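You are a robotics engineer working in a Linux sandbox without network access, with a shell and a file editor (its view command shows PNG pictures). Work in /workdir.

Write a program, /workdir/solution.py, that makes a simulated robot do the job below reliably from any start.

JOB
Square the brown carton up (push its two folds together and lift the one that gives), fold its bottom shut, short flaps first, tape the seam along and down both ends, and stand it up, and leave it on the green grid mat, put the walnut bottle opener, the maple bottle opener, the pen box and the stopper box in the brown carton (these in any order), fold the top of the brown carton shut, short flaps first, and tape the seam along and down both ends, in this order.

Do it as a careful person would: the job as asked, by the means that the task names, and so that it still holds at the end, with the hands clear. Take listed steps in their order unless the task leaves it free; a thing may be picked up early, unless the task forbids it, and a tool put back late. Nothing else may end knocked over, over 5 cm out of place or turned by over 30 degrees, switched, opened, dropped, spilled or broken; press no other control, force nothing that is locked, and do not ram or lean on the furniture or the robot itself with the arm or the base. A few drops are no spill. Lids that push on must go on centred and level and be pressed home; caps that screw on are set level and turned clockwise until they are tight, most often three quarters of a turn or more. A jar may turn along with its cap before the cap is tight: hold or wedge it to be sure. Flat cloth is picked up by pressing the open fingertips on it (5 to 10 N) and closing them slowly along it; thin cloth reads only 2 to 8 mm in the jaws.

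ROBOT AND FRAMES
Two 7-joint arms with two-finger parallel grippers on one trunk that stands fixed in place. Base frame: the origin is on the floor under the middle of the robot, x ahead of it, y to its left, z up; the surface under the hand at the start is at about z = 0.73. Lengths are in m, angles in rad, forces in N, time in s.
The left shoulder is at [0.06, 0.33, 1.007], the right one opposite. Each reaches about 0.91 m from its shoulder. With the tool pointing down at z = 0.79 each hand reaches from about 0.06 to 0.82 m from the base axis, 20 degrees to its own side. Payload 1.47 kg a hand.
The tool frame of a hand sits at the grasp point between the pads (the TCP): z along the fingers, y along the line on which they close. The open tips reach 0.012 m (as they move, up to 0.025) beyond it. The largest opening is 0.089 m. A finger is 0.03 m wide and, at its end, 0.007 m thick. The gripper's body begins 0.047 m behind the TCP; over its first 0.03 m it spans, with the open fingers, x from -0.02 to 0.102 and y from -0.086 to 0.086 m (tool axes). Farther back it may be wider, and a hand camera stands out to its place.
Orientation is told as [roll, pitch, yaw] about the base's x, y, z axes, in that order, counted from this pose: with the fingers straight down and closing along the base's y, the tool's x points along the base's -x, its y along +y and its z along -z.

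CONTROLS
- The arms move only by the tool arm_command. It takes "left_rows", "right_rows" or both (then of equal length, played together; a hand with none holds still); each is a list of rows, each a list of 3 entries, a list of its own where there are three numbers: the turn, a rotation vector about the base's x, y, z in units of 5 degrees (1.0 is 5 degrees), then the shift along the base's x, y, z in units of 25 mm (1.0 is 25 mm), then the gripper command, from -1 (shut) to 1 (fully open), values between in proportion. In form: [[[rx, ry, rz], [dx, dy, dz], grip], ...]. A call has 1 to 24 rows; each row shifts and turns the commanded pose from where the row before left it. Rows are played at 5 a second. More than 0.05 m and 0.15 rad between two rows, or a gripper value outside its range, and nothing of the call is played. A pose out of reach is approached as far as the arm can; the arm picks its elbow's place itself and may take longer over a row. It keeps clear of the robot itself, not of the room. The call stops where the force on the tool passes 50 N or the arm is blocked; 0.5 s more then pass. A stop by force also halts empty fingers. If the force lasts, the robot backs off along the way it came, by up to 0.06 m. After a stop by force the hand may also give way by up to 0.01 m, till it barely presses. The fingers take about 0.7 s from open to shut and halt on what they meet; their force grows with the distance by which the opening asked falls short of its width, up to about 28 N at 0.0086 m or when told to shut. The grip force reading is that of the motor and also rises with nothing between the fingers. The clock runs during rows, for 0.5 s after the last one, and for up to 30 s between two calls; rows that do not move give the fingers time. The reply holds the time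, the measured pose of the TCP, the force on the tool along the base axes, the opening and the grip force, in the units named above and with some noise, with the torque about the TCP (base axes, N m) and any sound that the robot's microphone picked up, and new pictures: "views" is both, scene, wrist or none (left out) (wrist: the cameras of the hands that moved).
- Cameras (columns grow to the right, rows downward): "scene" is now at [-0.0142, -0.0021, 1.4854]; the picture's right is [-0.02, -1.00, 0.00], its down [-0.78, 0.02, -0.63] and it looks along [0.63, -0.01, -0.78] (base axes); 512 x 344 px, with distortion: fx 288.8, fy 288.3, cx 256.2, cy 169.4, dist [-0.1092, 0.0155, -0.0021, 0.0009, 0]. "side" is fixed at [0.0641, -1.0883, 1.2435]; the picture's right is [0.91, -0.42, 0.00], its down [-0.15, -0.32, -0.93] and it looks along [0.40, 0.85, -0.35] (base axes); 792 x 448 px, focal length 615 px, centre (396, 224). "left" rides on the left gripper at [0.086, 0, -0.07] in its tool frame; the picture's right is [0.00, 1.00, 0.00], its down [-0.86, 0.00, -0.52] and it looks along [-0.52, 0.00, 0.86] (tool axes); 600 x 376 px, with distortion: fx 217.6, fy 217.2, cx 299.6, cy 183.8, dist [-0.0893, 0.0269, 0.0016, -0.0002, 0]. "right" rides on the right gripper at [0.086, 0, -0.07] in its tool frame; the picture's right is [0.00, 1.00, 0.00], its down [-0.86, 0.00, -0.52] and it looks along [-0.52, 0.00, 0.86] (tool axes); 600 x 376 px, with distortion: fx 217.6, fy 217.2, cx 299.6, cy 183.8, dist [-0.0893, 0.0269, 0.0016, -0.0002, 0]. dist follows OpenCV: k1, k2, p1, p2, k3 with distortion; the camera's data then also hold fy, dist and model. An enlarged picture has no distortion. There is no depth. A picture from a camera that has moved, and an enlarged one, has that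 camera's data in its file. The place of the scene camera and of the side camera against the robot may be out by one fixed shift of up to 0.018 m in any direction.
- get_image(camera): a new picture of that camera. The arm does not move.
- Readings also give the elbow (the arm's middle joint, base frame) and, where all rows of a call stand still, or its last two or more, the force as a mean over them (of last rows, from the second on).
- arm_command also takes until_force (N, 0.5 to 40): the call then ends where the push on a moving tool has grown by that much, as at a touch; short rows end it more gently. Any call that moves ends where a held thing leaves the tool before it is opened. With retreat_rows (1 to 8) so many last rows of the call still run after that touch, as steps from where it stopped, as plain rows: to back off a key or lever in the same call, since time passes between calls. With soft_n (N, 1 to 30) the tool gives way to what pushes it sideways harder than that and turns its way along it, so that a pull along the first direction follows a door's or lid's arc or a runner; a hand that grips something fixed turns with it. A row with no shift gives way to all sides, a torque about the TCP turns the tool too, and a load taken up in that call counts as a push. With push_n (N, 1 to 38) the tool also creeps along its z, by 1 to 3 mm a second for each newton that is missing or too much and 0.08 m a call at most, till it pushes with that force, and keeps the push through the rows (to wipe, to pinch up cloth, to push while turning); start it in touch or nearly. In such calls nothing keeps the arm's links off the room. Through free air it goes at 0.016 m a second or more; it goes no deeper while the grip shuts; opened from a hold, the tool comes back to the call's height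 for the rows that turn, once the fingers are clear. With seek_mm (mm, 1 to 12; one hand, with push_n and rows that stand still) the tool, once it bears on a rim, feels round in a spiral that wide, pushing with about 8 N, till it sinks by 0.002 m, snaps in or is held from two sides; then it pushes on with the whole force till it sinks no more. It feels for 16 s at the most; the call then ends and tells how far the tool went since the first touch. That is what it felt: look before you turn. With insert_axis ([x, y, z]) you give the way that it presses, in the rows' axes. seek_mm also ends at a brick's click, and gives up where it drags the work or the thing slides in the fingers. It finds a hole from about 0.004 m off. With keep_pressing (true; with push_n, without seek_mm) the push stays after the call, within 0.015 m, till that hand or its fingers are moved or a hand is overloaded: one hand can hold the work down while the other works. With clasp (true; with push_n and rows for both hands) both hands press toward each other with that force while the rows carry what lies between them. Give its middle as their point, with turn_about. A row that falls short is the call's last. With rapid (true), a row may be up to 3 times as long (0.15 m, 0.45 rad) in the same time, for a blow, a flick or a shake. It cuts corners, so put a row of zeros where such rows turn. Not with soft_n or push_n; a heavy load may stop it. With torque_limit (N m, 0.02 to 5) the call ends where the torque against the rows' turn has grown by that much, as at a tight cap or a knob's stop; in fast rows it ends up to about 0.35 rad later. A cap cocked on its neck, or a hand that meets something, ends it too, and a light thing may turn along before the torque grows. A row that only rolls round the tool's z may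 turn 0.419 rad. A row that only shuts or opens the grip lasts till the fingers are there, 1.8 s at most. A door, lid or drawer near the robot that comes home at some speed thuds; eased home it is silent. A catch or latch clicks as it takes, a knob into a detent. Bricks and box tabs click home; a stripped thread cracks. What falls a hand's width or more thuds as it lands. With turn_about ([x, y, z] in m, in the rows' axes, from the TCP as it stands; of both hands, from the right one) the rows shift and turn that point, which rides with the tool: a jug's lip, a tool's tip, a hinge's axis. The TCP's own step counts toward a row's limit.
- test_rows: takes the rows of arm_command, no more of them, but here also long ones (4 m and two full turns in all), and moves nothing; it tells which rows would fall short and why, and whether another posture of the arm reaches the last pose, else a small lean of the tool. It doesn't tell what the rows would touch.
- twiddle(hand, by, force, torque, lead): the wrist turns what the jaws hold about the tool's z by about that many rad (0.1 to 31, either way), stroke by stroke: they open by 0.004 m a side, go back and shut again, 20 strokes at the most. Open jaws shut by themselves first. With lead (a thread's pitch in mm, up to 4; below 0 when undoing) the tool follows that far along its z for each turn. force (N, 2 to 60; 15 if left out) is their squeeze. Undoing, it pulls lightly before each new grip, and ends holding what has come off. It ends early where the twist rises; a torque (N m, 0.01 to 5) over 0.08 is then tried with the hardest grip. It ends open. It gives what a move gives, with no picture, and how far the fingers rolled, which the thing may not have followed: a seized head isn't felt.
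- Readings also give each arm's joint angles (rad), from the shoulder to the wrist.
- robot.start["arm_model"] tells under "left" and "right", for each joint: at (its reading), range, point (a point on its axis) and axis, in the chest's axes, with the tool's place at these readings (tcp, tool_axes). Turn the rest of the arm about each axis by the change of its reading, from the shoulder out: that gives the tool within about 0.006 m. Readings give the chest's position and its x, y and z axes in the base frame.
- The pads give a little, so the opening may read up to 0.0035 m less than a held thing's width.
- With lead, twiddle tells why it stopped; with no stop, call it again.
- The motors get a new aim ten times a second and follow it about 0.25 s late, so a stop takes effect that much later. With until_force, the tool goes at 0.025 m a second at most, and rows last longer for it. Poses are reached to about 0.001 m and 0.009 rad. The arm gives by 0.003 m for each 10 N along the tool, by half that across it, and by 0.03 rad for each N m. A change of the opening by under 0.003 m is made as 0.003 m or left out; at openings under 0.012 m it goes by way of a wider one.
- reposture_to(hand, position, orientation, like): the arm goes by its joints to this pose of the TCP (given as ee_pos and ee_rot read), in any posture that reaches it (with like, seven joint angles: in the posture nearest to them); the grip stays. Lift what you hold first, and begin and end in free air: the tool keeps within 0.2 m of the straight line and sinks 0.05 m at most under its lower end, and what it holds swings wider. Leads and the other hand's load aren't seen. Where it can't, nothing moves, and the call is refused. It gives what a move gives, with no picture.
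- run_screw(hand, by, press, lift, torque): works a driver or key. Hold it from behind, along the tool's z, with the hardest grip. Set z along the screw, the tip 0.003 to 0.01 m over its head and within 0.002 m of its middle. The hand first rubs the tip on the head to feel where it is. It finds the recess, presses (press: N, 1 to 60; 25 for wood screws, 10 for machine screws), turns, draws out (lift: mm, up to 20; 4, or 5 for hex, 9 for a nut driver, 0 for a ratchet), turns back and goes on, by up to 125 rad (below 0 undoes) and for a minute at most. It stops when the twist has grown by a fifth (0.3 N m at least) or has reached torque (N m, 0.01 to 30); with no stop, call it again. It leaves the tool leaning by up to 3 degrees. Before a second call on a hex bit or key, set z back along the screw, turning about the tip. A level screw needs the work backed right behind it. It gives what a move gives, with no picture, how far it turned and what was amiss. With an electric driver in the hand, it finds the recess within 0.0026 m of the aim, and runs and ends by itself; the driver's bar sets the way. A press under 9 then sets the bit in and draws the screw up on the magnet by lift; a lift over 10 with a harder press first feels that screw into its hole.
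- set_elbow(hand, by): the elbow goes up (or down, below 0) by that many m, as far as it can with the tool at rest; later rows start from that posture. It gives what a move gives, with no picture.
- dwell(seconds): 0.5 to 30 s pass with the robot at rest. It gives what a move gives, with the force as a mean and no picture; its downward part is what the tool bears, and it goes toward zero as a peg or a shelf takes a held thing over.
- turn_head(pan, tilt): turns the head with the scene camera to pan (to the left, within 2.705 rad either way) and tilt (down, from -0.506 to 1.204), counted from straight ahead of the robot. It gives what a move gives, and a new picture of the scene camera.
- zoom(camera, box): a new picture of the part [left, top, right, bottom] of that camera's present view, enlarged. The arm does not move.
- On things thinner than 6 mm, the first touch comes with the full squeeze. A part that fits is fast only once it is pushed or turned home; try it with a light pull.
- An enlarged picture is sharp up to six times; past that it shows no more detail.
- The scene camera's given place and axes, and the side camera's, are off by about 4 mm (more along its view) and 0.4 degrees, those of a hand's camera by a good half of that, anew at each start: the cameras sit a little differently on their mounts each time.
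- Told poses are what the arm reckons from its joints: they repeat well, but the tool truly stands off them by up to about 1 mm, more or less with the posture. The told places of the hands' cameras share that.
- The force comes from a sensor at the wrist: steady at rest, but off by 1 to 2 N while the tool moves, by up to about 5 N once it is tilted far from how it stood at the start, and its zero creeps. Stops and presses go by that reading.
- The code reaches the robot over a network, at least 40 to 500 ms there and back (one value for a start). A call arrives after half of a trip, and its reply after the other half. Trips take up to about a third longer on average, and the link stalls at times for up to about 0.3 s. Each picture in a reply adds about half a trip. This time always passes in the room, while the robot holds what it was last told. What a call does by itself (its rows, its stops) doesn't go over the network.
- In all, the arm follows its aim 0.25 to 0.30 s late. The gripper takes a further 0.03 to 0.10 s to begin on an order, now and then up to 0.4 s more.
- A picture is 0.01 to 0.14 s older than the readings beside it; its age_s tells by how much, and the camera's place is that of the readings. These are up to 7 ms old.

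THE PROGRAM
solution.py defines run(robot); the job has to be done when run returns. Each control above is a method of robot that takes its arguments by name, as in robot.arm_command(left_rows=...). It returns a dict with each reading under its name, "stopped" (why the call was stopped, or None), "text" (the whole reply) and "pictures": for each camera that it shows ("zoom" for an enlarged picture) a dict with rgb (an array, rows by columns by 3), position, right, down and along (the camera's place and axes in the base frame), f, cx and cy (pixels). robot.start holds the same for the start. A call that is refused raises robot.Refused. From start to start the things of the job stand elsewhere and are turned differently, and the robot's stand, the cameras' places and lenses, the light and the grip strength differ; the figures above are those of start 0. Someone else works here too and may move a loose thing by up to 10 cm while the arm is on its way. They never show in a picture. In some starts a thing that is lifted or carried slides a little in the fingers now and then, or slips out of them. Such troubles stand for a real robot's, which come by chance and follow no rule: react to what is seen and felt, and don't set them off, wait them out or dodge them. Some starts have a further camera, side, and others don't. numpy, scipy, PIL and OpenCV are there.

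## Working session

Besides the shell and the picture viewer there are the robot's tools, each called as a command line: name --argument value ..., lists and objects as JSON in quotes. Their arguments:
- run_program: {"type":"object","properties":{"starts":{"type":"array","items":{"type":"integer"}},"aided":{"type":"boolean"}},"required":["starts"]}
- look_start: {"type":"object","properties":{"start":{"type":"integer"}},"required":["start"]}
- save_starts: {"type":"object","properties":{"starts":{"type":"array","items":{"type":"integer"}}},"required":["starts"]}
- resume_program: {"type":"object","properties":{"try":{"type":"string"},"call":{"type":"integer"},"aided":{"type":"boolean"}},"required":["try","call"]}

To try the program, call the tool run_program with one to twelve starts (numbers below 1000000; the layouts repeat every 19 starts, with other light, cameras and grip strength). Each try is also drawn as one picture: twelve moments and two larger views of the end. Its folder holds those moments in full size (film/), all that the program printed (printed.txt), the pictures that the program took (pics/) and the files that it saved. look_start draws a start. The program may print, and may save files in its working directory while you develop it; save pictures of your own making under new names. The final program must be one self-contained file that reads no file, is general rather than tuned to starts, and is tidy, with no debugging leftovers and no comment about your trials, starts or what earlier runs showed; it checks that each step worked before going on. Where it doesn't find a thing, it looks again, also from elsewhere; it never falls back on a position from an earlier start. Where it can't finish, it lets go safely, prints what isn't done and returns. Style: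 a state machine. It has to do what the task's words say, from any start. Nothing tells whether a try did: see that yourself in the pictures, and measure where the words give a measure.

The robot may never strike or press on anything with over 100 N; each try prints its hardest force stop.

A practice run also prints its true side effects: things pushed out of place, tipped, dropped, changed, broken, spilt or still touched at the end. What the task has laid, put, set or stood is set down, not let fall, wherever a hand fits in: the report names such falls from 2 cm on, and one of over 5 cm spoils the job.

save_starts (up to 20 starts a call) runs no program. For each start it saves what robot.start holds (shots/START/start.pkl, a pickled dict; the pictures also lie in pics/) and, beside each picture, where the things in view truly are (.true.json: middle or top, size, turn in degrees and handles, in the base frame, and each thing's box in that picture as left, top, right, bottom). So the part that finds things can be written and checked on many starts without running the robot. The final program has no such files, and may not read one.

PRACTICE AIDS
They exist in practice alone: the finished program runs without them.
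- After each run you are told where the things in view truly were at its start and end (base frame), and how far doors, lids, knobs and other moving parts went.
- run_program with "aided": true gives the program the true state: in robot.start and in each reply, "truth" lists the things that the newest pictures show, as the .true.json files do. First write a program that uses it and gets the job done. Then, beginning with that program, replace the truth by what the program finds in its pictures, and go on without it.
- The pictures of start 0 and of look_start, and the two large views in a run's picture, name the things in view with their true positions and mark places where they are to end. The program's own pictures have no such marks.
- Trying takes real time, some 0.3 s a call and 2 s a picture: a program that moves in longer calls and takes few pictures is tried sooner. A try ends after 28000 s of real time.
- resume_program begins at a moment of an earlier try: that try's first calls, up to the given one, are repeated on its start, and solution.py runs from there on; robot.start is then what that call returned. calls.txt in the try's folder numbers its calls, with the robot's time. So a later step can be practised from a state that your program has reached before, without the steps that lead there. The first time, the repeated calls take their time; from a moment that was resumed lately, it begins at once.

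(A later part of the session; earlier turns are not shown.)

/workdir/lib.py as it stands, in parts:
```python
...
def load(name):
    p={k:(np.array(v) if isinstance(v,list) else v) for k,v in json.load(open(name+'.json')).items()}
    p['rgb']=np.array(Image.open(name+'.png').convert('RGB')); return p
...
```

View /tmp/m.png

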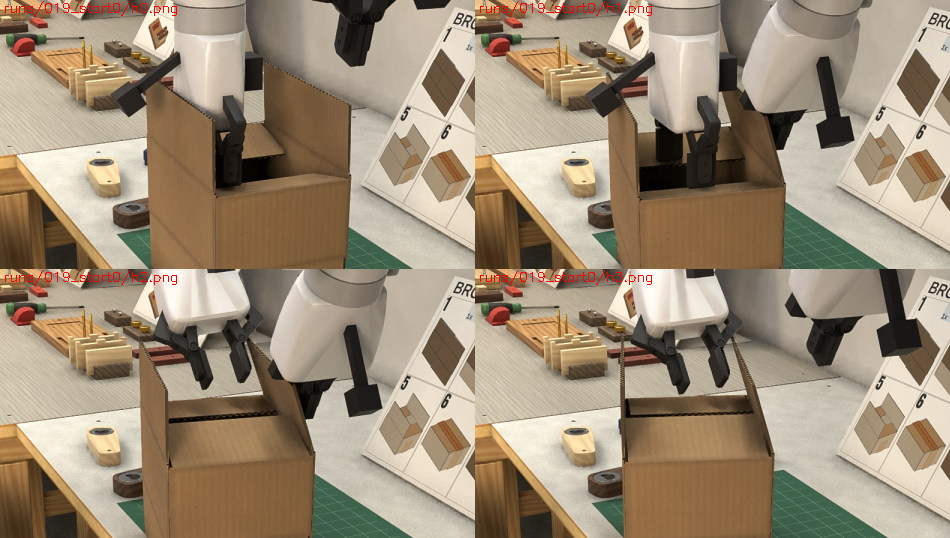

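```bash
cd /workdir; ls; cat lib.py
```

```text
__pycache__
exp_flip.py
exp_overfold.py
exp_short.py
exp_square.py
lib.py
pics
runs
shots
solution.py
start0
tmp
tools
import numpy as np, json, time, cv2
from scipy.spatial.transform import Rotation as Rot
from PIL import Image
R0=np.diag([-1.,1.,-1.])
D=np.pi/180
def A(*a): return np.array(a,float)
def unit(v): v=np.asarray(v,float); return v/np.linalg.norm(v)
def rv(v): return Rot.from_rotvec(np.asarray(v,float)).as_matrix()
def Rx(a): return rv([a*D,0,0])
def Ry(a): return rv([0,a*D,0])
def Rz(a): return rv([0,0,a*D])
def rpy2R(r): return Rot.from_euler('xyz',r).as_matrix()@R0
def R2rpy(R): return Rot.from_matrix(R@R0.T).as_euler('xyz')
def frame(z,x):
    z=unit(z); x=np.asarray(x,float); x=unit(x-z*(x@z)); return np.column_stack([x,np.cross(z,x),z])
def g_of(w): return float(np.clip(w/0.089*2-1,-1,1))
np.set_printoptions(precision=4,suppress=True,linewidth=200)
class Bot:
    def __init__(s,robot):
        s.r=robot; s.last=robot.start; s.truth={}; s.n=0
        s.cmd={}; s.grip={}
        s.note(robot.start)
        for h in('left','right'):
            s.cmd[h]=s.pose(h); 
            w=s.last[h+'_gripper_width']; s.grip[h]=-1 if s.last[h+'_gripper_force']>8 else g_of(w)
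    def note(s,r):
        if 'left_ee_pos' in r: s.last=r
        s.seen=[t['name'] for t in r.get('truth') or []]
        for t in r.get('truth') or []: s.truth[t['name']]=t
        return r
    def pose(s,h): return np.array(s.last[h+'_ee_pos']),rpy2R(s.last[h+'_ee_rot'])
    def F(s,h): return np.array(s.last[h+'_ft_force'])
    def st(s,tag=''):
        r=s.last; o=f"[{r['clock']:.1f}] {tag}"
        for h in('left','right'):
            o+=f" | {h[0]} {np.array(r[h+'_ee_pos'])} F{r[h+'_ft_force']} w{r[h+'_gripper_width']:.4f}"
        ex=[l[:150].replace('the force on the tool changed by as much as was asked; the commanded pose now lies on the row','touch')[:110] for l in r['text'].split('\n') if not l.startswith(('clock','left_','right_','chest','head','left joints','right joints'))]
        print(o,*ex)
    def path(s,h,wps,v=0.04,w=0.12):
        p,R=s.cmd[h]; g=s.grip[h]; out=[]
        for wp in wps:
            p1=p if wp[0] is None else np.array(wp[0],float); R1=R if len(wp)<2 or wp[1] is None else wp[1]
            g1=g if len(wp)<3 or wp[2] is None else wp[2]
            d=Rot.from_matrix(R1@R.T).as_rotvec()
            n=max(1,int(np.ceil(max(np.linalg.norm(p1-p)/v,np.linalg.norm(d)/w)-1e-6)))
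            if len(wp)>3: n=max(n,wp[3])
            for i in range(1,n+1): out.append((p+(p1-p)*i/n,rv(d*i/n)@R,g1))
            p,R,g=p1,R1,g1
        return out
    def rows(s,h,pts):
        p,R=s.cmd[h]; rows=[]
        for p1,R1,g in pts:
            rows.append([(Rot.from_matrix(R1@R.T).as_rotvec()/(5*D)).tolist(),((p1-p)/0.025).tolist(),float(g)]); p,R=p1,R1
        return rows
    def go(s,left=None,right=None,v=0.04,w=0.12,tag=None,sync=False,**kw):
        P={h:s.path(h,x,v,w) for h,x in(('left',left),('right',right)) if x is not None}
        n=max(len(x) for x in P.values())
        for h in P: P[h]+= [P[h][-1]]*(n-len(P[h]))
        for i in range(0,n,24):
            a={h+'_rows':s.rows(h,P[h][i:i+24]) for h in P}
            k=dict(kw)
            if i+24<n: k.pop('views',None)
            r=s.note(s.r.arm_command(**a,**k)); s.n+=1
            for h in P:
                e=P[h][i:i+24][-1]; s.grip[h]=e[2]
                if r['stopped'] or 'push_n' in kw or 'soft_n' in kw: s.cmd[h]=s.pose(h)
                else:
                    s.cmd[h]=(e[0],e[1])
                    err=np.linalg.norm(s.pose(h)[0]-e[0])
                    if err>0.006: print('   off',h,s.pose(h)[0]-e[0])
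                    if sync: s.cmd[h]=s.pose(h)
            if r['stopped']: break
        if tag is not None or r['stopped']: s.st(tag or '')
        return r
    def repo(s,h,p,R,like=None):
        k={} if like is None else dict(like=list(map(float,like)))
        r=s.note(s.r.reposture_to(hand=h,position=list(map(float,p)),orientation=R2rpy(R).tolist(),**k)); s.cmd[h]=s.pose(h); return r
    def pic(s,cam,name=None):
        r=s.note(s.r.get_image(camera=cam)); p=r['pictures'][cam]
        if name: save(p,name)
        return p
    def zoom(s,cam,box,name=None):
        r=s.note(s.r.zoom(camera=cam,box=[int(b) for b in box])); p=r['pictures']['zoom']
        if name: save(p,name)
        return p
    def zat(s,cam,pt,rad,name):
        c=s.cams[cam]; u=proj(c,pt); d=(np.array(pt)-c['position'])@c['along']; k=c['f']*rad/d
        H,W=c['rgb'].shape[:2]
        return s.zoom(cam,[max(0,u[0]-k*W/H),max(0,u[1]-k),min(W,u[0]+k*W/H),min(H,u[1]+k)],name)
    def angles(s):
        return ' '.join(''.join(w[0] for w in n.split()[2:])+'=%d'%t['now']+('' if n in s.seen else '?') for n,t in sorted(s.truth.items()) if 'now' in t and (t['now'] or n not in s.seen))+' c=%s'%[s.truth['brown carton'].get(k) for k in('centre','yaw','tilt')]
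def save(p,name):
    Image.fromarray(p['rgb']).save(name+'.png')
    json.dump({k:(np.asarray(v).tolist()) for k,v in p.items() if k!='rgb'},open(name+'.json','w'))
def load(name):
    p={k:(np.array(v) if isinstance(v,list) else v) for k,v in json.load(open(name+'.json')).items()}
    p['rgb']=np.array(Image.open(name+'.png').convert('RGB')); return p
def proj(c,P):
    d=np.asarray(P,float)-c['position']; z=d@c['along']; x=d@c['right']/z; y=d@c['down']/z
    if c.get('dist') is not None:
        k1,k2,p1,p2,k3=c['dist']; r2=x*x+y*y; k=1+k1*r2+k2*r2*r2+k3*r2**3
        x,y=x*k+2*p1*x*y+p2*(r2+2*x*x),y*k+p1*(r2+2*y*y)+2*p2*x*y
    return np.stack([c['f']*x+c['cx'],c.get('fy',c['f'])*y+c['cy']],-1)
def ray(c,uv):
    uv=np.asarray(uv,float); xd=(uv[...,0]-c['cx'])/c['f']; yd=(uv[...,1]-c['cy'])/c.get('fy',c['f']); x,y=xd,yd
    if c.get('dist') is not None:
        k1,k2,p1,p2,k3=c['dist']
        for _ in range(20):
            r2=x*x+y*y; k=1+k1*r2+k2*r2*r2+k3*r2**3
            x,y=(xd-2*p1*x*y-p2*(r2+2*x*x))/k,(yd-p1*(r2+2*y*y)-2*p2*x*y)/k
    return x[...,None]*c['right']+y[...,None]*c['down']+c['along']
def onz(c,uv,z):
    d=ray(c,uv); return c['position']+d*((z-c['position'][2])/d[...,2])[...,None]
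```

```bash
cd /workdir; cat exp_square.py; echo ------; cat exp_flip.py; echo ------; cat exp_overfold.py; echo ------; cat exp_short.py; echo -----; cat runs/018_start0/solution.py; echo; echo -----; cat runs/007_start0/solution.py
```

```text
import sys; sys.path.insert(0,'/workdir')
from lib import *
ez=A(0,0,1)
def square(b):
    t=b.truth['brown carton']; c=A(*t['centre'][:2],0.73); ex,ey,_=Rz(t['yaw']+90).T
    Apt=c+0.11*ey; B=c-0.11*ey; C=B-0.15*ey
    RL=frame(-ez,ey); RR=frame(-ez,-ey)
    b.repo('left',Apt+0.04*ey+0.2*ez,RL); b.repo('right',C-0.04*ey+0.2*ez,RR)
    g=g_of(0.05)
    b.go(left=[(Apt+0.03*ey+0.04*ez,RL,g)],right=[(C-0.03*ey+0.04*ez,RR,g)])
    zl=zr=0.025
    b.go(left=[(Apt+0.03*ey+zl*ez,),(Apt+0.018*ey+zl*ez,)],right=[(C-0.03*ey+zr*ez,),(C-0.02*ey+zr*ez,)],v=0.005)
    b.go(right=[(C-0.005*ey+zr*ez,)],v=0.001,until_force=4)
    b.go(right=[(b.cmd['right'][0]+0.005*ey,),(None,None,None,3)])
    # contact points on the fingers
    kl=A(-0.015,0,0.018); 
    cl=b.cmd['left'][0]+RL@kl; cr=b.cmd['right'][0]+RR@kl
    mat=A(*b.truth['green grid mat']['top']); B1=mat+A(-0.04,-0.11,0); yaw0=t['yaw']+90
    def hands(th,al,tl,k):
        Q=Rz(-yaw0*k); e=Q@ey; Bk=B+(B1-B)*k
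        a=Bk+Q@(cl-Apt)+0.22*(np.cos(al*D)*e+np.sin(al*D)*ez)
        c_=Bk+Q@(cr-C)+0.15*(-np.cos((th-al)*D)*e+np.sin((th-al)*D)*ez)
        Rl=rv(-np.cross(e,ez)*tl*D)@Q@RL; Rr=Q@RR
        return (a-Rl@kl,Rl),(c_-Rr@kl,Rr)
    cur=np.zeros(4)
    def mv(*x,pic=None):
        x=A(*x); n=int(np.abs((x-cur)*[1,1,1,40]).max()/2.5)+1
        H=[hands(*(cur+(x-cur)*i/n)) for i in range(1,n+1)]; H+=[H[-1]]*3
        b.go(left=[h[0] for h in H],right=[h[1] for h in H]); cur[:]=x
        f=lambda h:np.round(b.F(h),1)
        print(x,f('left'),f('right'),b.angles())
        if pic: b.zat('side',mat+0.1*ez,0.18,pic)
    for x in[(30,30,0,0),(38,38,0,0),(60,40,0,0.5),(90,45,0,1),(115,52,0,1),(105,42,10,1),(98,25,22,1),(95,8,24,1)]: mv(*x)
    b.zat('side',mat+0.1*ez,0.18,'down')
    b.go(right=[(b.cmd['right'][0]+A(0,-0.06,0),)],v=0.004); print(b.angles())
    b.go(left=[(b.cmd['left'][0]+A(0,0.03,0),)],v=0.003); print(b.angles())
    b.go(left=[(b.cmd['left'][0]+A(0,0.03,0.15),)],right=[(b.cmd['right'][0]+A(0,-0.03,0.1),)]); print(b.angles())
    b.zat('side',mat+0.1*ez,0.18,'free')
    b.note(b.r.dwell(seconds=10)); print(b.angles())
def run(robot):
    b=Bot(robot); b.cams=robot.start['pictures']
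    square(b)
------
import sys; sys.path.insert(0,'/workdir')
from lib import *
import pickle
ez=A(0,0,1); ey=A(0,1,0); ex=A(1,0,0)
def flip(b):
    t=b.truth['brown carton']; c=A(*t['centre'][:2],0.73); th=b.truth['brown carton left wall']['now']
    b.go(right=[(A(0.45,-0.45,1.05),)])
    hinge=c+A(-0.048,-0.075*np.cos(th*D)+0.02,0.15*np.sin(th*D)+0.005)
    R=lambda t:Ry(t)@Rz(-35)@frame(ex,-ey)
    p=hinge+A(-0.064,0,0.003)
    b.go(left=[(b.pose('left')[0]+A(-0.1,0,0.08),)])
    b.repo('left',p-0.08*R(25)[:,2]+A(0,0,0.03),R(25),like=[0.87,0.18,0.22,2.35,-2.35,0.72,1.31]); b.st('repo')
    b.go(left=[(p-0.06*R(25)[:,2],R(25),g_of(0.08)),(p,)],v=0.02)
    look=lambda n:b.zat('side',c+A(0,-0.03,0.13),0.2,n)
    look('f0')
    p1=hinge+Ry(25)@A(-0.064,0,0)
    b.go(left=[(p+(p1-p)*k,None,g_of(0.08*(1-k)),2) for k in(0.25,0.5,0.75,1)]+[(None,None,-1,4)],tag='pinch'); print(b.angles())
    look('f1')
    far=c[0]+0.122
    b.go(left=[(p1+A(0.02,0,0.07),R(45))],v=0.01,w=0.05); print(b.angles()); look('f2')
    b.go(left=[(A(c[0]+0.04,p1[1]+0.04,1.0),R(80)),(A(c[0]+0.065,p1[1]+0.04,1.0),R(100))],v=0.01,w=0.05,tag='hang'); print(b.angles()); look('f3')
    b.go(left=[(A(c[0]+0.065,p1[1]+0.04,0.975),R(100)),(A(c[0]+0.06,p1[1]+0.04,0.964),R(90))],v=0.005,w=0.05,tag='down'); print(b.angles()); look('f4')
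    b.go(left=[(None,None,g_of(0.04),4),(b.cmd['left'][0]+A(0,0.04,0.08),)],v=0.02); print(b.angles()); look('f5')
def run(robot):
    b=Bot(robot); b.cams=pickle.load(open('/workdir/shots/0/start.pkl','rb'))['pictures']
    flip(b)
------
import sys; sys.path.insert(0,'/workdir')
from lib import *
import pickle
ez=A(0,0,1); ey=A(0,1,0); ex=A(1,0,0)
def overfold(b,thmax):
    T=b.truth; th=T['brown carton left wall']['now']
    pl=A(*T['brown carton left wall']['centre'][:2],0.955); pr=A(*T['brown carton right wall']['centre'][:2],0.955)
    R=lambda a:frame(-ez,A(np.sin(a*D),-np.cos(a*D),0))
    b.repo('left',pl+0.08*ez,R(th),like=[0.3,0.6,0.3,1.3,0,0.9,0]); b.repo('right',pr+0.08*ez,R(th),like=[0.3,0.4,0,1.5,0,1.1,0])
    b.go(left=[(None,None,g_of(0.04)),(pl,)],right=[(None,None,g_of(0.04)),(pr,)],v=0.02)
    b.go(left=[(None,None,-1,5)],right=[(None,None,-1,5)],tag='pinch')
    b.go(left=[(pl+0.01*ez,)],right=[(pr+0.01*ez,)])
    def to(a):
        b.go(left=[(None,R(a)),(None,None,None,3)],right=[(None,R(a)),(None,None,None,3)],w=0.06)
        print(a,np.round([b.last['left_ft_torque'][2],b.last['right_ft_torque'][2]],3),np.round(b.F('left'),1),b.truth['brown carton left wall']['now'],b.angles()[:40])
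    for a in(th,75,90,105,120,135,150,140,120,100,90,80,70,90): to(a)
    b.go(left=[(pl,)],right=[(pr,)])
    b.go(left=[(None,None,g_of(0.04),4),(pl+0.08*ez,)],right=[(None,None,g_of(0.04),4),(pr+0.08*ez,)],v=0.02); print(b.angles())
    b.zat('side',(pl+pr)/2-0.08*ez,0.2,'free')
def run(robot):
    b=Bot(robot); b.cams=pickle.load(open('/workdir/shots/0/start.pkl','rb'))['pictures']
    overfold(b,150)
------
import sys; sys.path.insert(0,'/workdir')
from lib import *
import pickle
ez=A(0,0,1)
def geom(b):
    T=b.truth; l=A(*T['brown carton left wall']['centre']); r=A(*T['brown carton right wall']['centre'])
    ey=unit((l-r)*[1,1,0]); return (l+r)/2,np.cross(ey,ez),ey
def shortflaps(b):
    c,ex,ey=geom(b); top=c+0.044*ez
    def hand(s,u,v,tl=15):
        R=rv(-s*ex*tl*D)@frame(-ez,s*ey)
        tip=top+s*(0.112-u)*ey+v*ez
        return tip-0.025*R[:,2],R,-1
    for h,s in(('left',1),('right',-1)):
        p,R,_=hand(s,-0.04,0.13); b.repo(h,p,R)
    def both(pts,**k):
        b.go(left=[hand(1,*p) for p in pts],right=[hand(-1,*p) for p in pts],**k); print(pts[-1],b.F('left'),b.F('right'),b.angles())
    both([(-0.035,0.1),(-0.03,0.045)],v=0.02)
    arc=lambda a:(0.047*np.sin(a*D)-0.016,0.047*np.cos(a*D)-0.002)
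    both([arc(a) for a in range(0,46,5)]); b.zat('side',c+0.05*ez,0.15,'h0')
    both([arc(a) for a in range(50,81,5)])
    both([(0.05,0.006)],v=0.004)
    both([(0.05,0.06)],v=0.004)
    both([(0.05,0.006)],v=0.004)
    for v in(-0.005,-0.015,-0.025,-0.035): both([(0.05,v)],v=0.003)
    b.zat('side',c+0.05*ez,0.15,'h1')
    both([(0.05,0.06)],v=0.004)
    both([(-0.05,0.15)])
    b.zat('scene',c+0.05*ez,0.15,'h2')
def run(robot):
    b=Bot(robot); b.cams=pickle.load(open('/workdir/shots/0/start.pkl','rb'))['pictures']
    shortflaps(b)
-----
import sys; sys.path.insert(0,'/workdir')
from lib import *
import pickle
ez=A(0,0,1)
def geom(b):
    T=b.truth; l=A(*T['brown carton left wall']['centre']); r=A(*T['brown carton right wall']['centre'])
    ey=unit((l-r)*[1,1,0]); return (l+r)/2,np.cross(ey,ez),ey
def flaps(b):
    c,ex,ey=geom(b); top=c+0.048*ez; print(c,ex)
    hold=[(None,None,None,3)]
    rep=lambda t:print(t,np.round(b.F('left'),1),np.round(b.F('right'),1),b.angles())
    look=lambda n:b.zat('side',c+0.07*ez,0.15,n)
    def sh(s,ph,dr=0,dn=0):
        R=rv(-s*ex*20*D)@frame(-ez,s*ey); inw=-s*ey
        a=np.sin(ph*D)*inw+np.cos(ph*D)*ez; n=-np.cos(ph*D)*inw+np.sin(ph*D)*ez
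        k=c+0.044*ez-0.1118*inw+(0.055+dr)*a+(0.002+dn)*n+0.025*ex
        k=k+n*max(0,0.03*np.sin((ph-70)*D))
        return k-R@A(-0.015,0,0.025),R,-1
    for h,s in(('left',1),('right',-1)):
        p,R,_=sh(s,0,0.08,0.015); b.repo(h,p,R)
    b.go(left=[sh(1,0,0.08,0.015),sh(1,0,0,0.015)],right=[sh(-1,0,0.08,0.015),sh(-1,0,0,0.015)],v=0.02)
    for a0,a1 in((0,45),(45,95)):
        b.go(left=[sh(1,a) for a in np.linspace(a0,a1,10)]+hold,right=[sh(-1,a) for a in np.linspace(a0,a1,10)]+hold); rep(a1)
    b.go(left=[sh(1,a) for a in(80,65,50,35)]+[(sh(1,35)[0]+0.1*ez,)]); rep('Loff')
    RS=frame(-ez,-ex)
    def st(ph):
        k=c+0.044*ez-0.04*ex+0.1118*ey+0.0673*(-np.sin(ph*D)*ey+np.cos(ph*D)*ez)+0.002*(np.cos(ph*D)*ey+np.sin(ph*D)*ez)
        return k-0.0445*ey+0.012*ez,RS,1
    b.repo('left',st(25)[0]+0.07*ez,RS)
    b.go(left=[(st(25)[0]+0.07*ez,RS,1,3),st(25)],v=0.02)
    b.go(left=[st(a) for a in range(30,96,5)]+hold); rep('straddle'); look('h0')
    def hand(s,ph,dr=0,dn=0):
        lean=30; w=0.04 if s>0 else 0
        R=rv(-s*ex*lean*D)@frame(-ez,s*ey); inw=s*ex
        a=np.sin(ph*D)*inw+np.cos(ph*D)*ez; n=-np.cos(ph*D)*inw+np.sin(ph*D)*ez
        k=top-0.077*inw+((0.056 if s>0 else 0.05)+0.01*max(0,1-ph/50)+dr)*a+(0.002+dn)*n+(0.065 if s>0 else -0.07)*ey
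        return k+(0.02 if s>0 else -0.007)*inw-R@A(0.015,0,0.0245),R,g_of(w)
    p=b.cmd['right'][0]
    b.go(right=[(p+0.02*ez-0.02*ey,),(p+0.12*ez-0.05*ey,),hand(-1,0,0.05,0.015),hand(-1,0,0,0.015)],v=0.02); rep('Rout')
    def arc(s,a0,a1):
        b.go(**{'left' if s>0 else 'right':[hand(s,a) for a in np.linspace(a0,a1,7)]+hold}); rep(a1)
    arc(-1,0,30); arc(-1,30,60); arc(-1,60,88); look('h1')
    b.go(right=[hand(-1,90,0,-0.001)]+hold); rep('press')
    ps=b.cmd['left'][0]
    b.go(left=[(ps+0.12*ez,),(ps+0.12*ez+0.08*ey,None,g_of(0.04))],v=0.02); rep('off')
    b.go(left=[hand(1,0,0.06,0.015)]); b.go(left=[hand(1,0,0,0.015)],v=0.02)
    arc(1,0,30); arc(1,30,60); arc(1,60,90); look('h2')
    for dn in(0.002,):
        b.go(left=[hand(1,90,0,-dn)]+hold); rep(dn)
    b.go(right=[hand(-1,88,0,0.03),(hand(-1,88,0,0.1)[0]-0.1*ey,)],v=0.02); rep('alone')
    look('h3')
def run(robot):
    b=Bot(robot); b.cams=pickle.load(open('/workdir/shots/0/start.pkl','rb'))['pictures']
    flaps(b)

-----
import sys; sys.path.insert(0,'/workdir')
from lib import *
def run(robot):
    b=Bot(robot); b.cams=robot.start['pictures']
    G=Rz(3); g0=A(0.721,-0.486,0.759)
    be=50*D
    Rt=frame(A(np.sin(be),0,-np.cos(be)),A(0,0,1)); pt=A(-0.055,-0.017,0.005)   # tool in gun frame
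    p=g0+G@pt; R=G@Rt
    b.repo('right',p+A(0,0,0.12),R,like=[0,0.3,0,1.8,0,0.3,0]); print(b.last['right_joint angles'])
    b.go(right=[(p+A(0,0,0.04),R,g_of(0.05)),(p,)],v=0.015,tag='at')
    b.go(right=[(None,None,-1)],tag='grip'); print(b.last['right_ft_torque'],b.last['right_gripper_force'])
    b.pic('right','w0')
    b.go(right=[(p+A(0,0,0.08),),(None,None,None,4)],v=0.015,tag='lift');print(b.last['right_ft_torque'],b.truth.get('red tape gun'))
    b.pic('right','w1')
    b.zat('side',p+A(0.05,0,0.08),0.12,'s1')
    print(b.truth.get('red tape gun'))
    # nose down
    roller=A(0.141,-0.051,0)
    def gun(P,s,tilt):
        ez=A(0,0,1); Gm=np.column_stack([-ez,-s,np.cross(ez,s)]); Gm=rv(np.cross(ez,s)*tilt*D)@Gm
        return P+Gm@(pt-roller),Gm@Rt
    s=A(-1,0,0); P=A(0.62,-0.45,0.742)
    b.go(right=[(p+A(-0.05,0,0.25),)],tag='up')
    b.go(right=[gun(P+A(0,0,0.06),s,30),(None,None,None,4)],tag='nose');print(b.last['right_joint angles'],b.last['right_ft_torque'])
    b.pic('right','w2'); print(b.truth.get('red tape gun'))
    b.zat('side',P+A(0,0,0.15),0.2,'s2')
    b.go(right=[gun(P+A(0,0,0.015),s,30)],v=0.02)
    b.go(right=[gun(P+A(0,0,-0.01),s,30)],v=0.002,until_force=4,tag='touch')
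    dz=b.pose('right')[0]-gun(P,s,30)[0]; print(dz)
    P=P+A(0,0,dz[2]-0.002)
    b.go(right=[gun(P,s,30),(None,None,None,3)],tag='press')
    b.zat('side',P+A(-0.04,0,0.02),0.06,'s3')
    for i in range(1,9):
        b.go(right=[gun(P+s*0.015*i,s,30)],v=0.005,tag=f'pull{i}'); print(b.last['right_ft_torque'])
        if i in(2,8): b.zat('side',P+A(-0.04,0,0.02),0.06,f's4_{i}')
    b.pic('right','w3'); print(b.truth.get('red tape gun')); print(list(b.truth))
```

View /workdir/start0/pics/000_side.png

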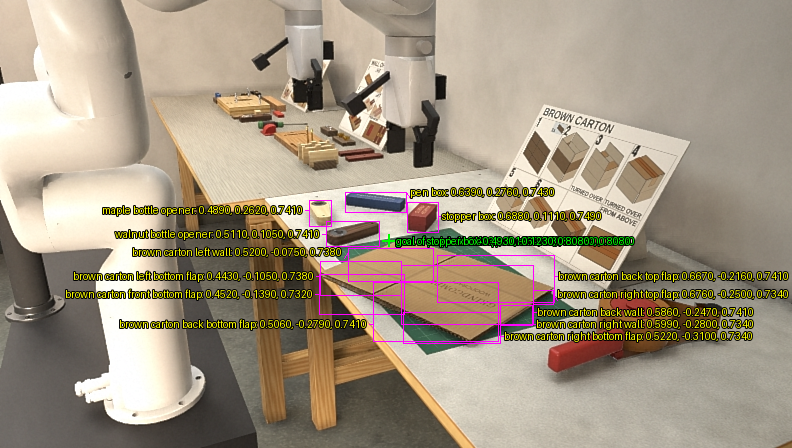

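```bash
cd /workdir; cat runs/018_start0/printed.txt; cat runs/018_start0/calls.txt | tail -30; cat runs/015_start0/printed.txt; cat shots/0/pics/000_scene.true.json | python3 -c "
import json,sys
for t in json.load(sys.stdin): print(t)
" 2>/dev/null | cut -c1-330 || head -c 1500 shots/0/pics/*scene.true.json
```

```text
[ 0.516  -0.1615  0.854 ] [ 0.9986 -0.0537  0.    ]
45 [1.3 4.2 2.5] [ 0.4 -3.   2.6] bbf=1 bw=89 fbf=0 lbf=41 ltf=-1 lw=90 rbf=41 rtf=0 rw=90 c=[[0.441, -0.158, 0.854], -93.0, 90]
   off left [0.0084 0.0064 0.0172]
   off right [ 0.0069 -0.008   0.0173]
95 [ 0.1 12.2 18.6] [  0.6 -11.   20.1] bbf=4 btf=5 bw=89 fbf=0 lbf=62 ltf=-1 lw=90 rbf=61 rtf=0 rw=90 c=[[0.449, -0.158, 0.854], -93.0, 90]
Loff [0.2 0.1 0. ] [ 0.1 -1.5  6. ] bbf=0 btf=1 bw=89 fbf=0 ftf=2 lbf=34 ltf=-1? lw=90 rbf=83 rtf=0 rw=90 c=[[0.443, -0.157, 0.854], -94.0, 90]
straddle [0.8 0.9 4.6] [0.5 1.7 1.6] bbf=1 btf=1? bw=89 fbf=0 ftf=1 lbf=92 ltf=-1 lw=91 rbf=92 rtf=0 rw=91 c=[[0.443, -0.156, 0.854], -94.0, 90]
Rout [0.7 1.1 4.2] [0.2 1.  0.2] bbf=1 btf=1? bw=89 fbf=0 ftf=2 lbf=92 ltf=-1 lw=91 rbf=92 rtf=0 rw=91 c=[[0.443, -0.156, 0.854], -94.0, 90]
30 [-2.1  1.1  4.1] [3.8 0.8 4.9] bbf=25 btf=1? bw=89 fbf=0 ftf=4 lbf=93 ltf=-1 lw=90 rbf=92 rtf=0 rw=90 c=[[0.44, -0.156, 0.854], -94.0, 90]
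60 [-1.3  0.8  4. ] [ 1.8 -0.2  7.1] bbf=50 btf=1? bw=89 fbf=0 ftf=4 lbf=93 ltf=-1 lw=90 rbf=92 rtf=0 rw=90 c=[[0.44, -0.156, 0.854], -94.0, 90]
88 [1.1 0.3 4. ] [-0.5  0.5  5.7] bbf=81 btf=1 bw=89 fbf=0 ftf=3 lbf=92 ltf=-1? lw=90 rbf=92 rtf=0 rw=90 c=[[0.442, -0.156, 0.854], -94.0, 90]
press [1.2 0.2 3.9] [-1.1  0.4  5.6] bbf=85 btf=1 bw=89 fbf=0 ftf=2 lbf=92 ltf=-1? lw=90 rbf=92 rtf=0 rw=90 c=[[0.442, -0.156, 0.854], -94.0, 90]
off [0.1 0.4 0. ] [0.2 0.1 4.5] bbf=86 btf=2 bw=89 fbf=0 ftf=2 lbf=89 ltf=-1? lw=90 rbf=89 rtf=0 rw=90 c=[[0.442, -0.156, 0.854], -94.0, 90]
   off left [-0.0416  0.0042  0.0097]
30 [0.3 0.1 0.1] [0.1 0.  4.6] bbf=86 btf=2 bw=89 fbf=0 ftf=2 lbf=89 ltf=-1? lw=90 rbf=89 rtf=0 rw=90 c=[[0.442, -0.156, 0.854], -94.0, 90]
   off left [-0.0606  0.0055  0.0332]
60 [0.1 0.1 0. ] [0.4 0.5 4.5] bbf=86 btf=2 bw=89 fbf=0 ftf=2 lbf=89 ltf=-1? lw=90 rbf=89 rtf=0 rw=90 c=[[0.442, -0.156, 0.854], -94.0, 90]
   off left [-0.0645  0.0071  0.0489]
90 [ 0.7 -0.3  0.3] [0.3 0.1 4.7] bbf=86 btf=2 bw=89 fbf=0 ftf=2 lbf=89 ltf=-1? lw=90 rbf=89 rtf=0 rw=90 c=[[0.442, -0.156, 0.854], -94.0, 90]
   off left [-0.0647  0.0068  0.049 ]
0.002 [ 0.3  0.1 -0.1] [0.7 0.4 4.8] bbf=86 btf=2 bw=89 fbf=0 ftf=2 lbf=89 ltf=-1? lw=90 rbf=89 rtf=0 rw=90 c=[[0.442, -0.156, 0.854], -94.0, 90]
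alone [ 0.4  0.2 -0.1] [ 0.4  1.1 -0.4] bbf=47 btf=0 bw=89 fbf=0 ftf=1 lbf=87 ltf=-1 lw=90 rbf=85 rtf=0? rw=90 c=[[0.435, -0.154, 0.854], -95.0, 90]
54 141.5 s arm_command
55 142.6 s arm_command
56 145.7 s arm_command
57 146.1 s zoom
58 148.7 s reposture_to
59 151.2 s reposture_to
60 153.1 s arm_command
61 156.6 s arm_command
62 160.1 s arm_command
63 162.5 s arm_command
64 168.3 s reposture_to
65 170.6 s arm_command
66 174.9 s arm_command
67 175.2 s zoom
68 179.7 s arm_command
69 182.6 s arm_command
70 185.5 s arm_command
71 188.3 s arm_command
72 188.7 s zoom
73 190.8 s arm_command
74 193.7 s arm_command
75 198.0 s arm_command
76 199.6 s arm_command
77 201.5 s arm_command
78 202.8 s arm_command
79 204.7 s arm_command
80 205.0 s zoom
81 207.1 s arm_command
82 209.8 s arm_command
83 210.1 s zoom
(-0.03, 0.045) [0.4 0.5 0.2] [0.3 0.5 0.1] bbf=1 bw=87 fbf=0 lbf=0 ltf=-1 lw=92 rbf=0 rtf=0 rw=92 c=[[0.439, -0.161, 0.854], -93.0, 90]
(np.float64(0.017234018715767734), np.float64(0.031234018715767732)) [1.  4.9 3. ] [-0.1 -3.1  3.4] bbf=1 bw=89 fbf=0 lbf=40 ltf=-1 lw=90 rbf=39 rtf=0 rw=90 c=[[0.441, -0.158, 0.854], -93.0, 90]
(np.float64(0.03028596439157378), np.float64(0.00616146435034573)) [0.7 0.3 4.8] [0.  0.5 5.2] bbf=1 bw=89 fbf=0 lbf=74 ltf=-1 lw=90 rbf=74 rtf=0 rw=90 c=[[0.441, -0.158, 0.854], -93.0, 90]
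(0.05, 0.006) [0.6 4.  5.1] [-0.2 -3.   4.7] bbf=1 bw=89 fbf=0 lbf=82 ltf=-1 lw=90 rbf=82 rtf=0 rw=90 c=[[0.441, -0.158, 0.854], -93.0, 90]
(0.05, 0.06) [0.2 0.3 0. ] [ 0.1  0.5 -0.1] bbf=1 bw=89 fbf=0 lbf=41 ltf=-1 lw=90 rbf=41 rtf=0 rw=90 c=[[0.44, -0.158, 0.854], -93.0, 90]
(0.05, 0.006) [-0.1 -1.9  5.4] [0.9 1.9 5.1] bbf=1 bw=89 fbf=0 lbf=83 ltf=-1 lw=90 rbf=84 rtf=0 rw=90 c=[[0.441, -0.158, 0.854], -93.0, 90]
(0.05, -0.005) [-0.3 -0.6  4.7] [1.5 2.6 4.4] bbf=1 bw=89 fbf=0 lbf=101 ltf=-1 lw=90 rbf=101 rtf=0 rw=90 c=[[0.441, -0.158, 0.854], -93.0, 90]
(0.05, -0.015) [0.2 0.1 5.2] [0.8 0.5 4.9] bbf=1 bw=89 fbf=0 lbf=116 ltf=-1 lw=90 rbf=116 rtf=0 rw=90 c=[[0.441, -0.158, 0.854], -93.0, 90]
(0.05, -0.025) [ 0.4 -0.5  3.7] [0.3 1.1 3.9] bbf=1 bw=89 fbf=0 lbf=128 ltf=-1 lw=90 rbf=128 rtf=0 rw=90 c=[[0.441, -0.158, 0.854], -93.0, 90]
(0.05, -0.035) [ 0.2 -1.1  3.4] [1.  1.8 3.1] bbf=1 bw=89 fbf=0 lbf=137 ltf=-1 lw=90 rbf=137 rtf=0 rw=90 c=[[0.441, -0.158, 0.854], -93.0, 90]
(0.05, 0.06) [0.3 0.3 0.4] [ 0.4  0.3 -0.2] bbf=2 bw=90 fbf=0 lbf=76 ltf=-1 lw=90 rbf=76 rtf=0 rw=90 c=[[0.44, -0.157, 0.854], -93.0, 90]
(-0.05, 0.15) [-0.1  0.   0. ] [ 0.6  0.5 -0.5] bbf=2 bw=90 fbf=0 lbf=76 ltf=-1 lw=90 rbf=76 rtf=0 rw=90 c=[[0.44, -0.157, 0.854], -93.0, 90]
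time_s
things
```

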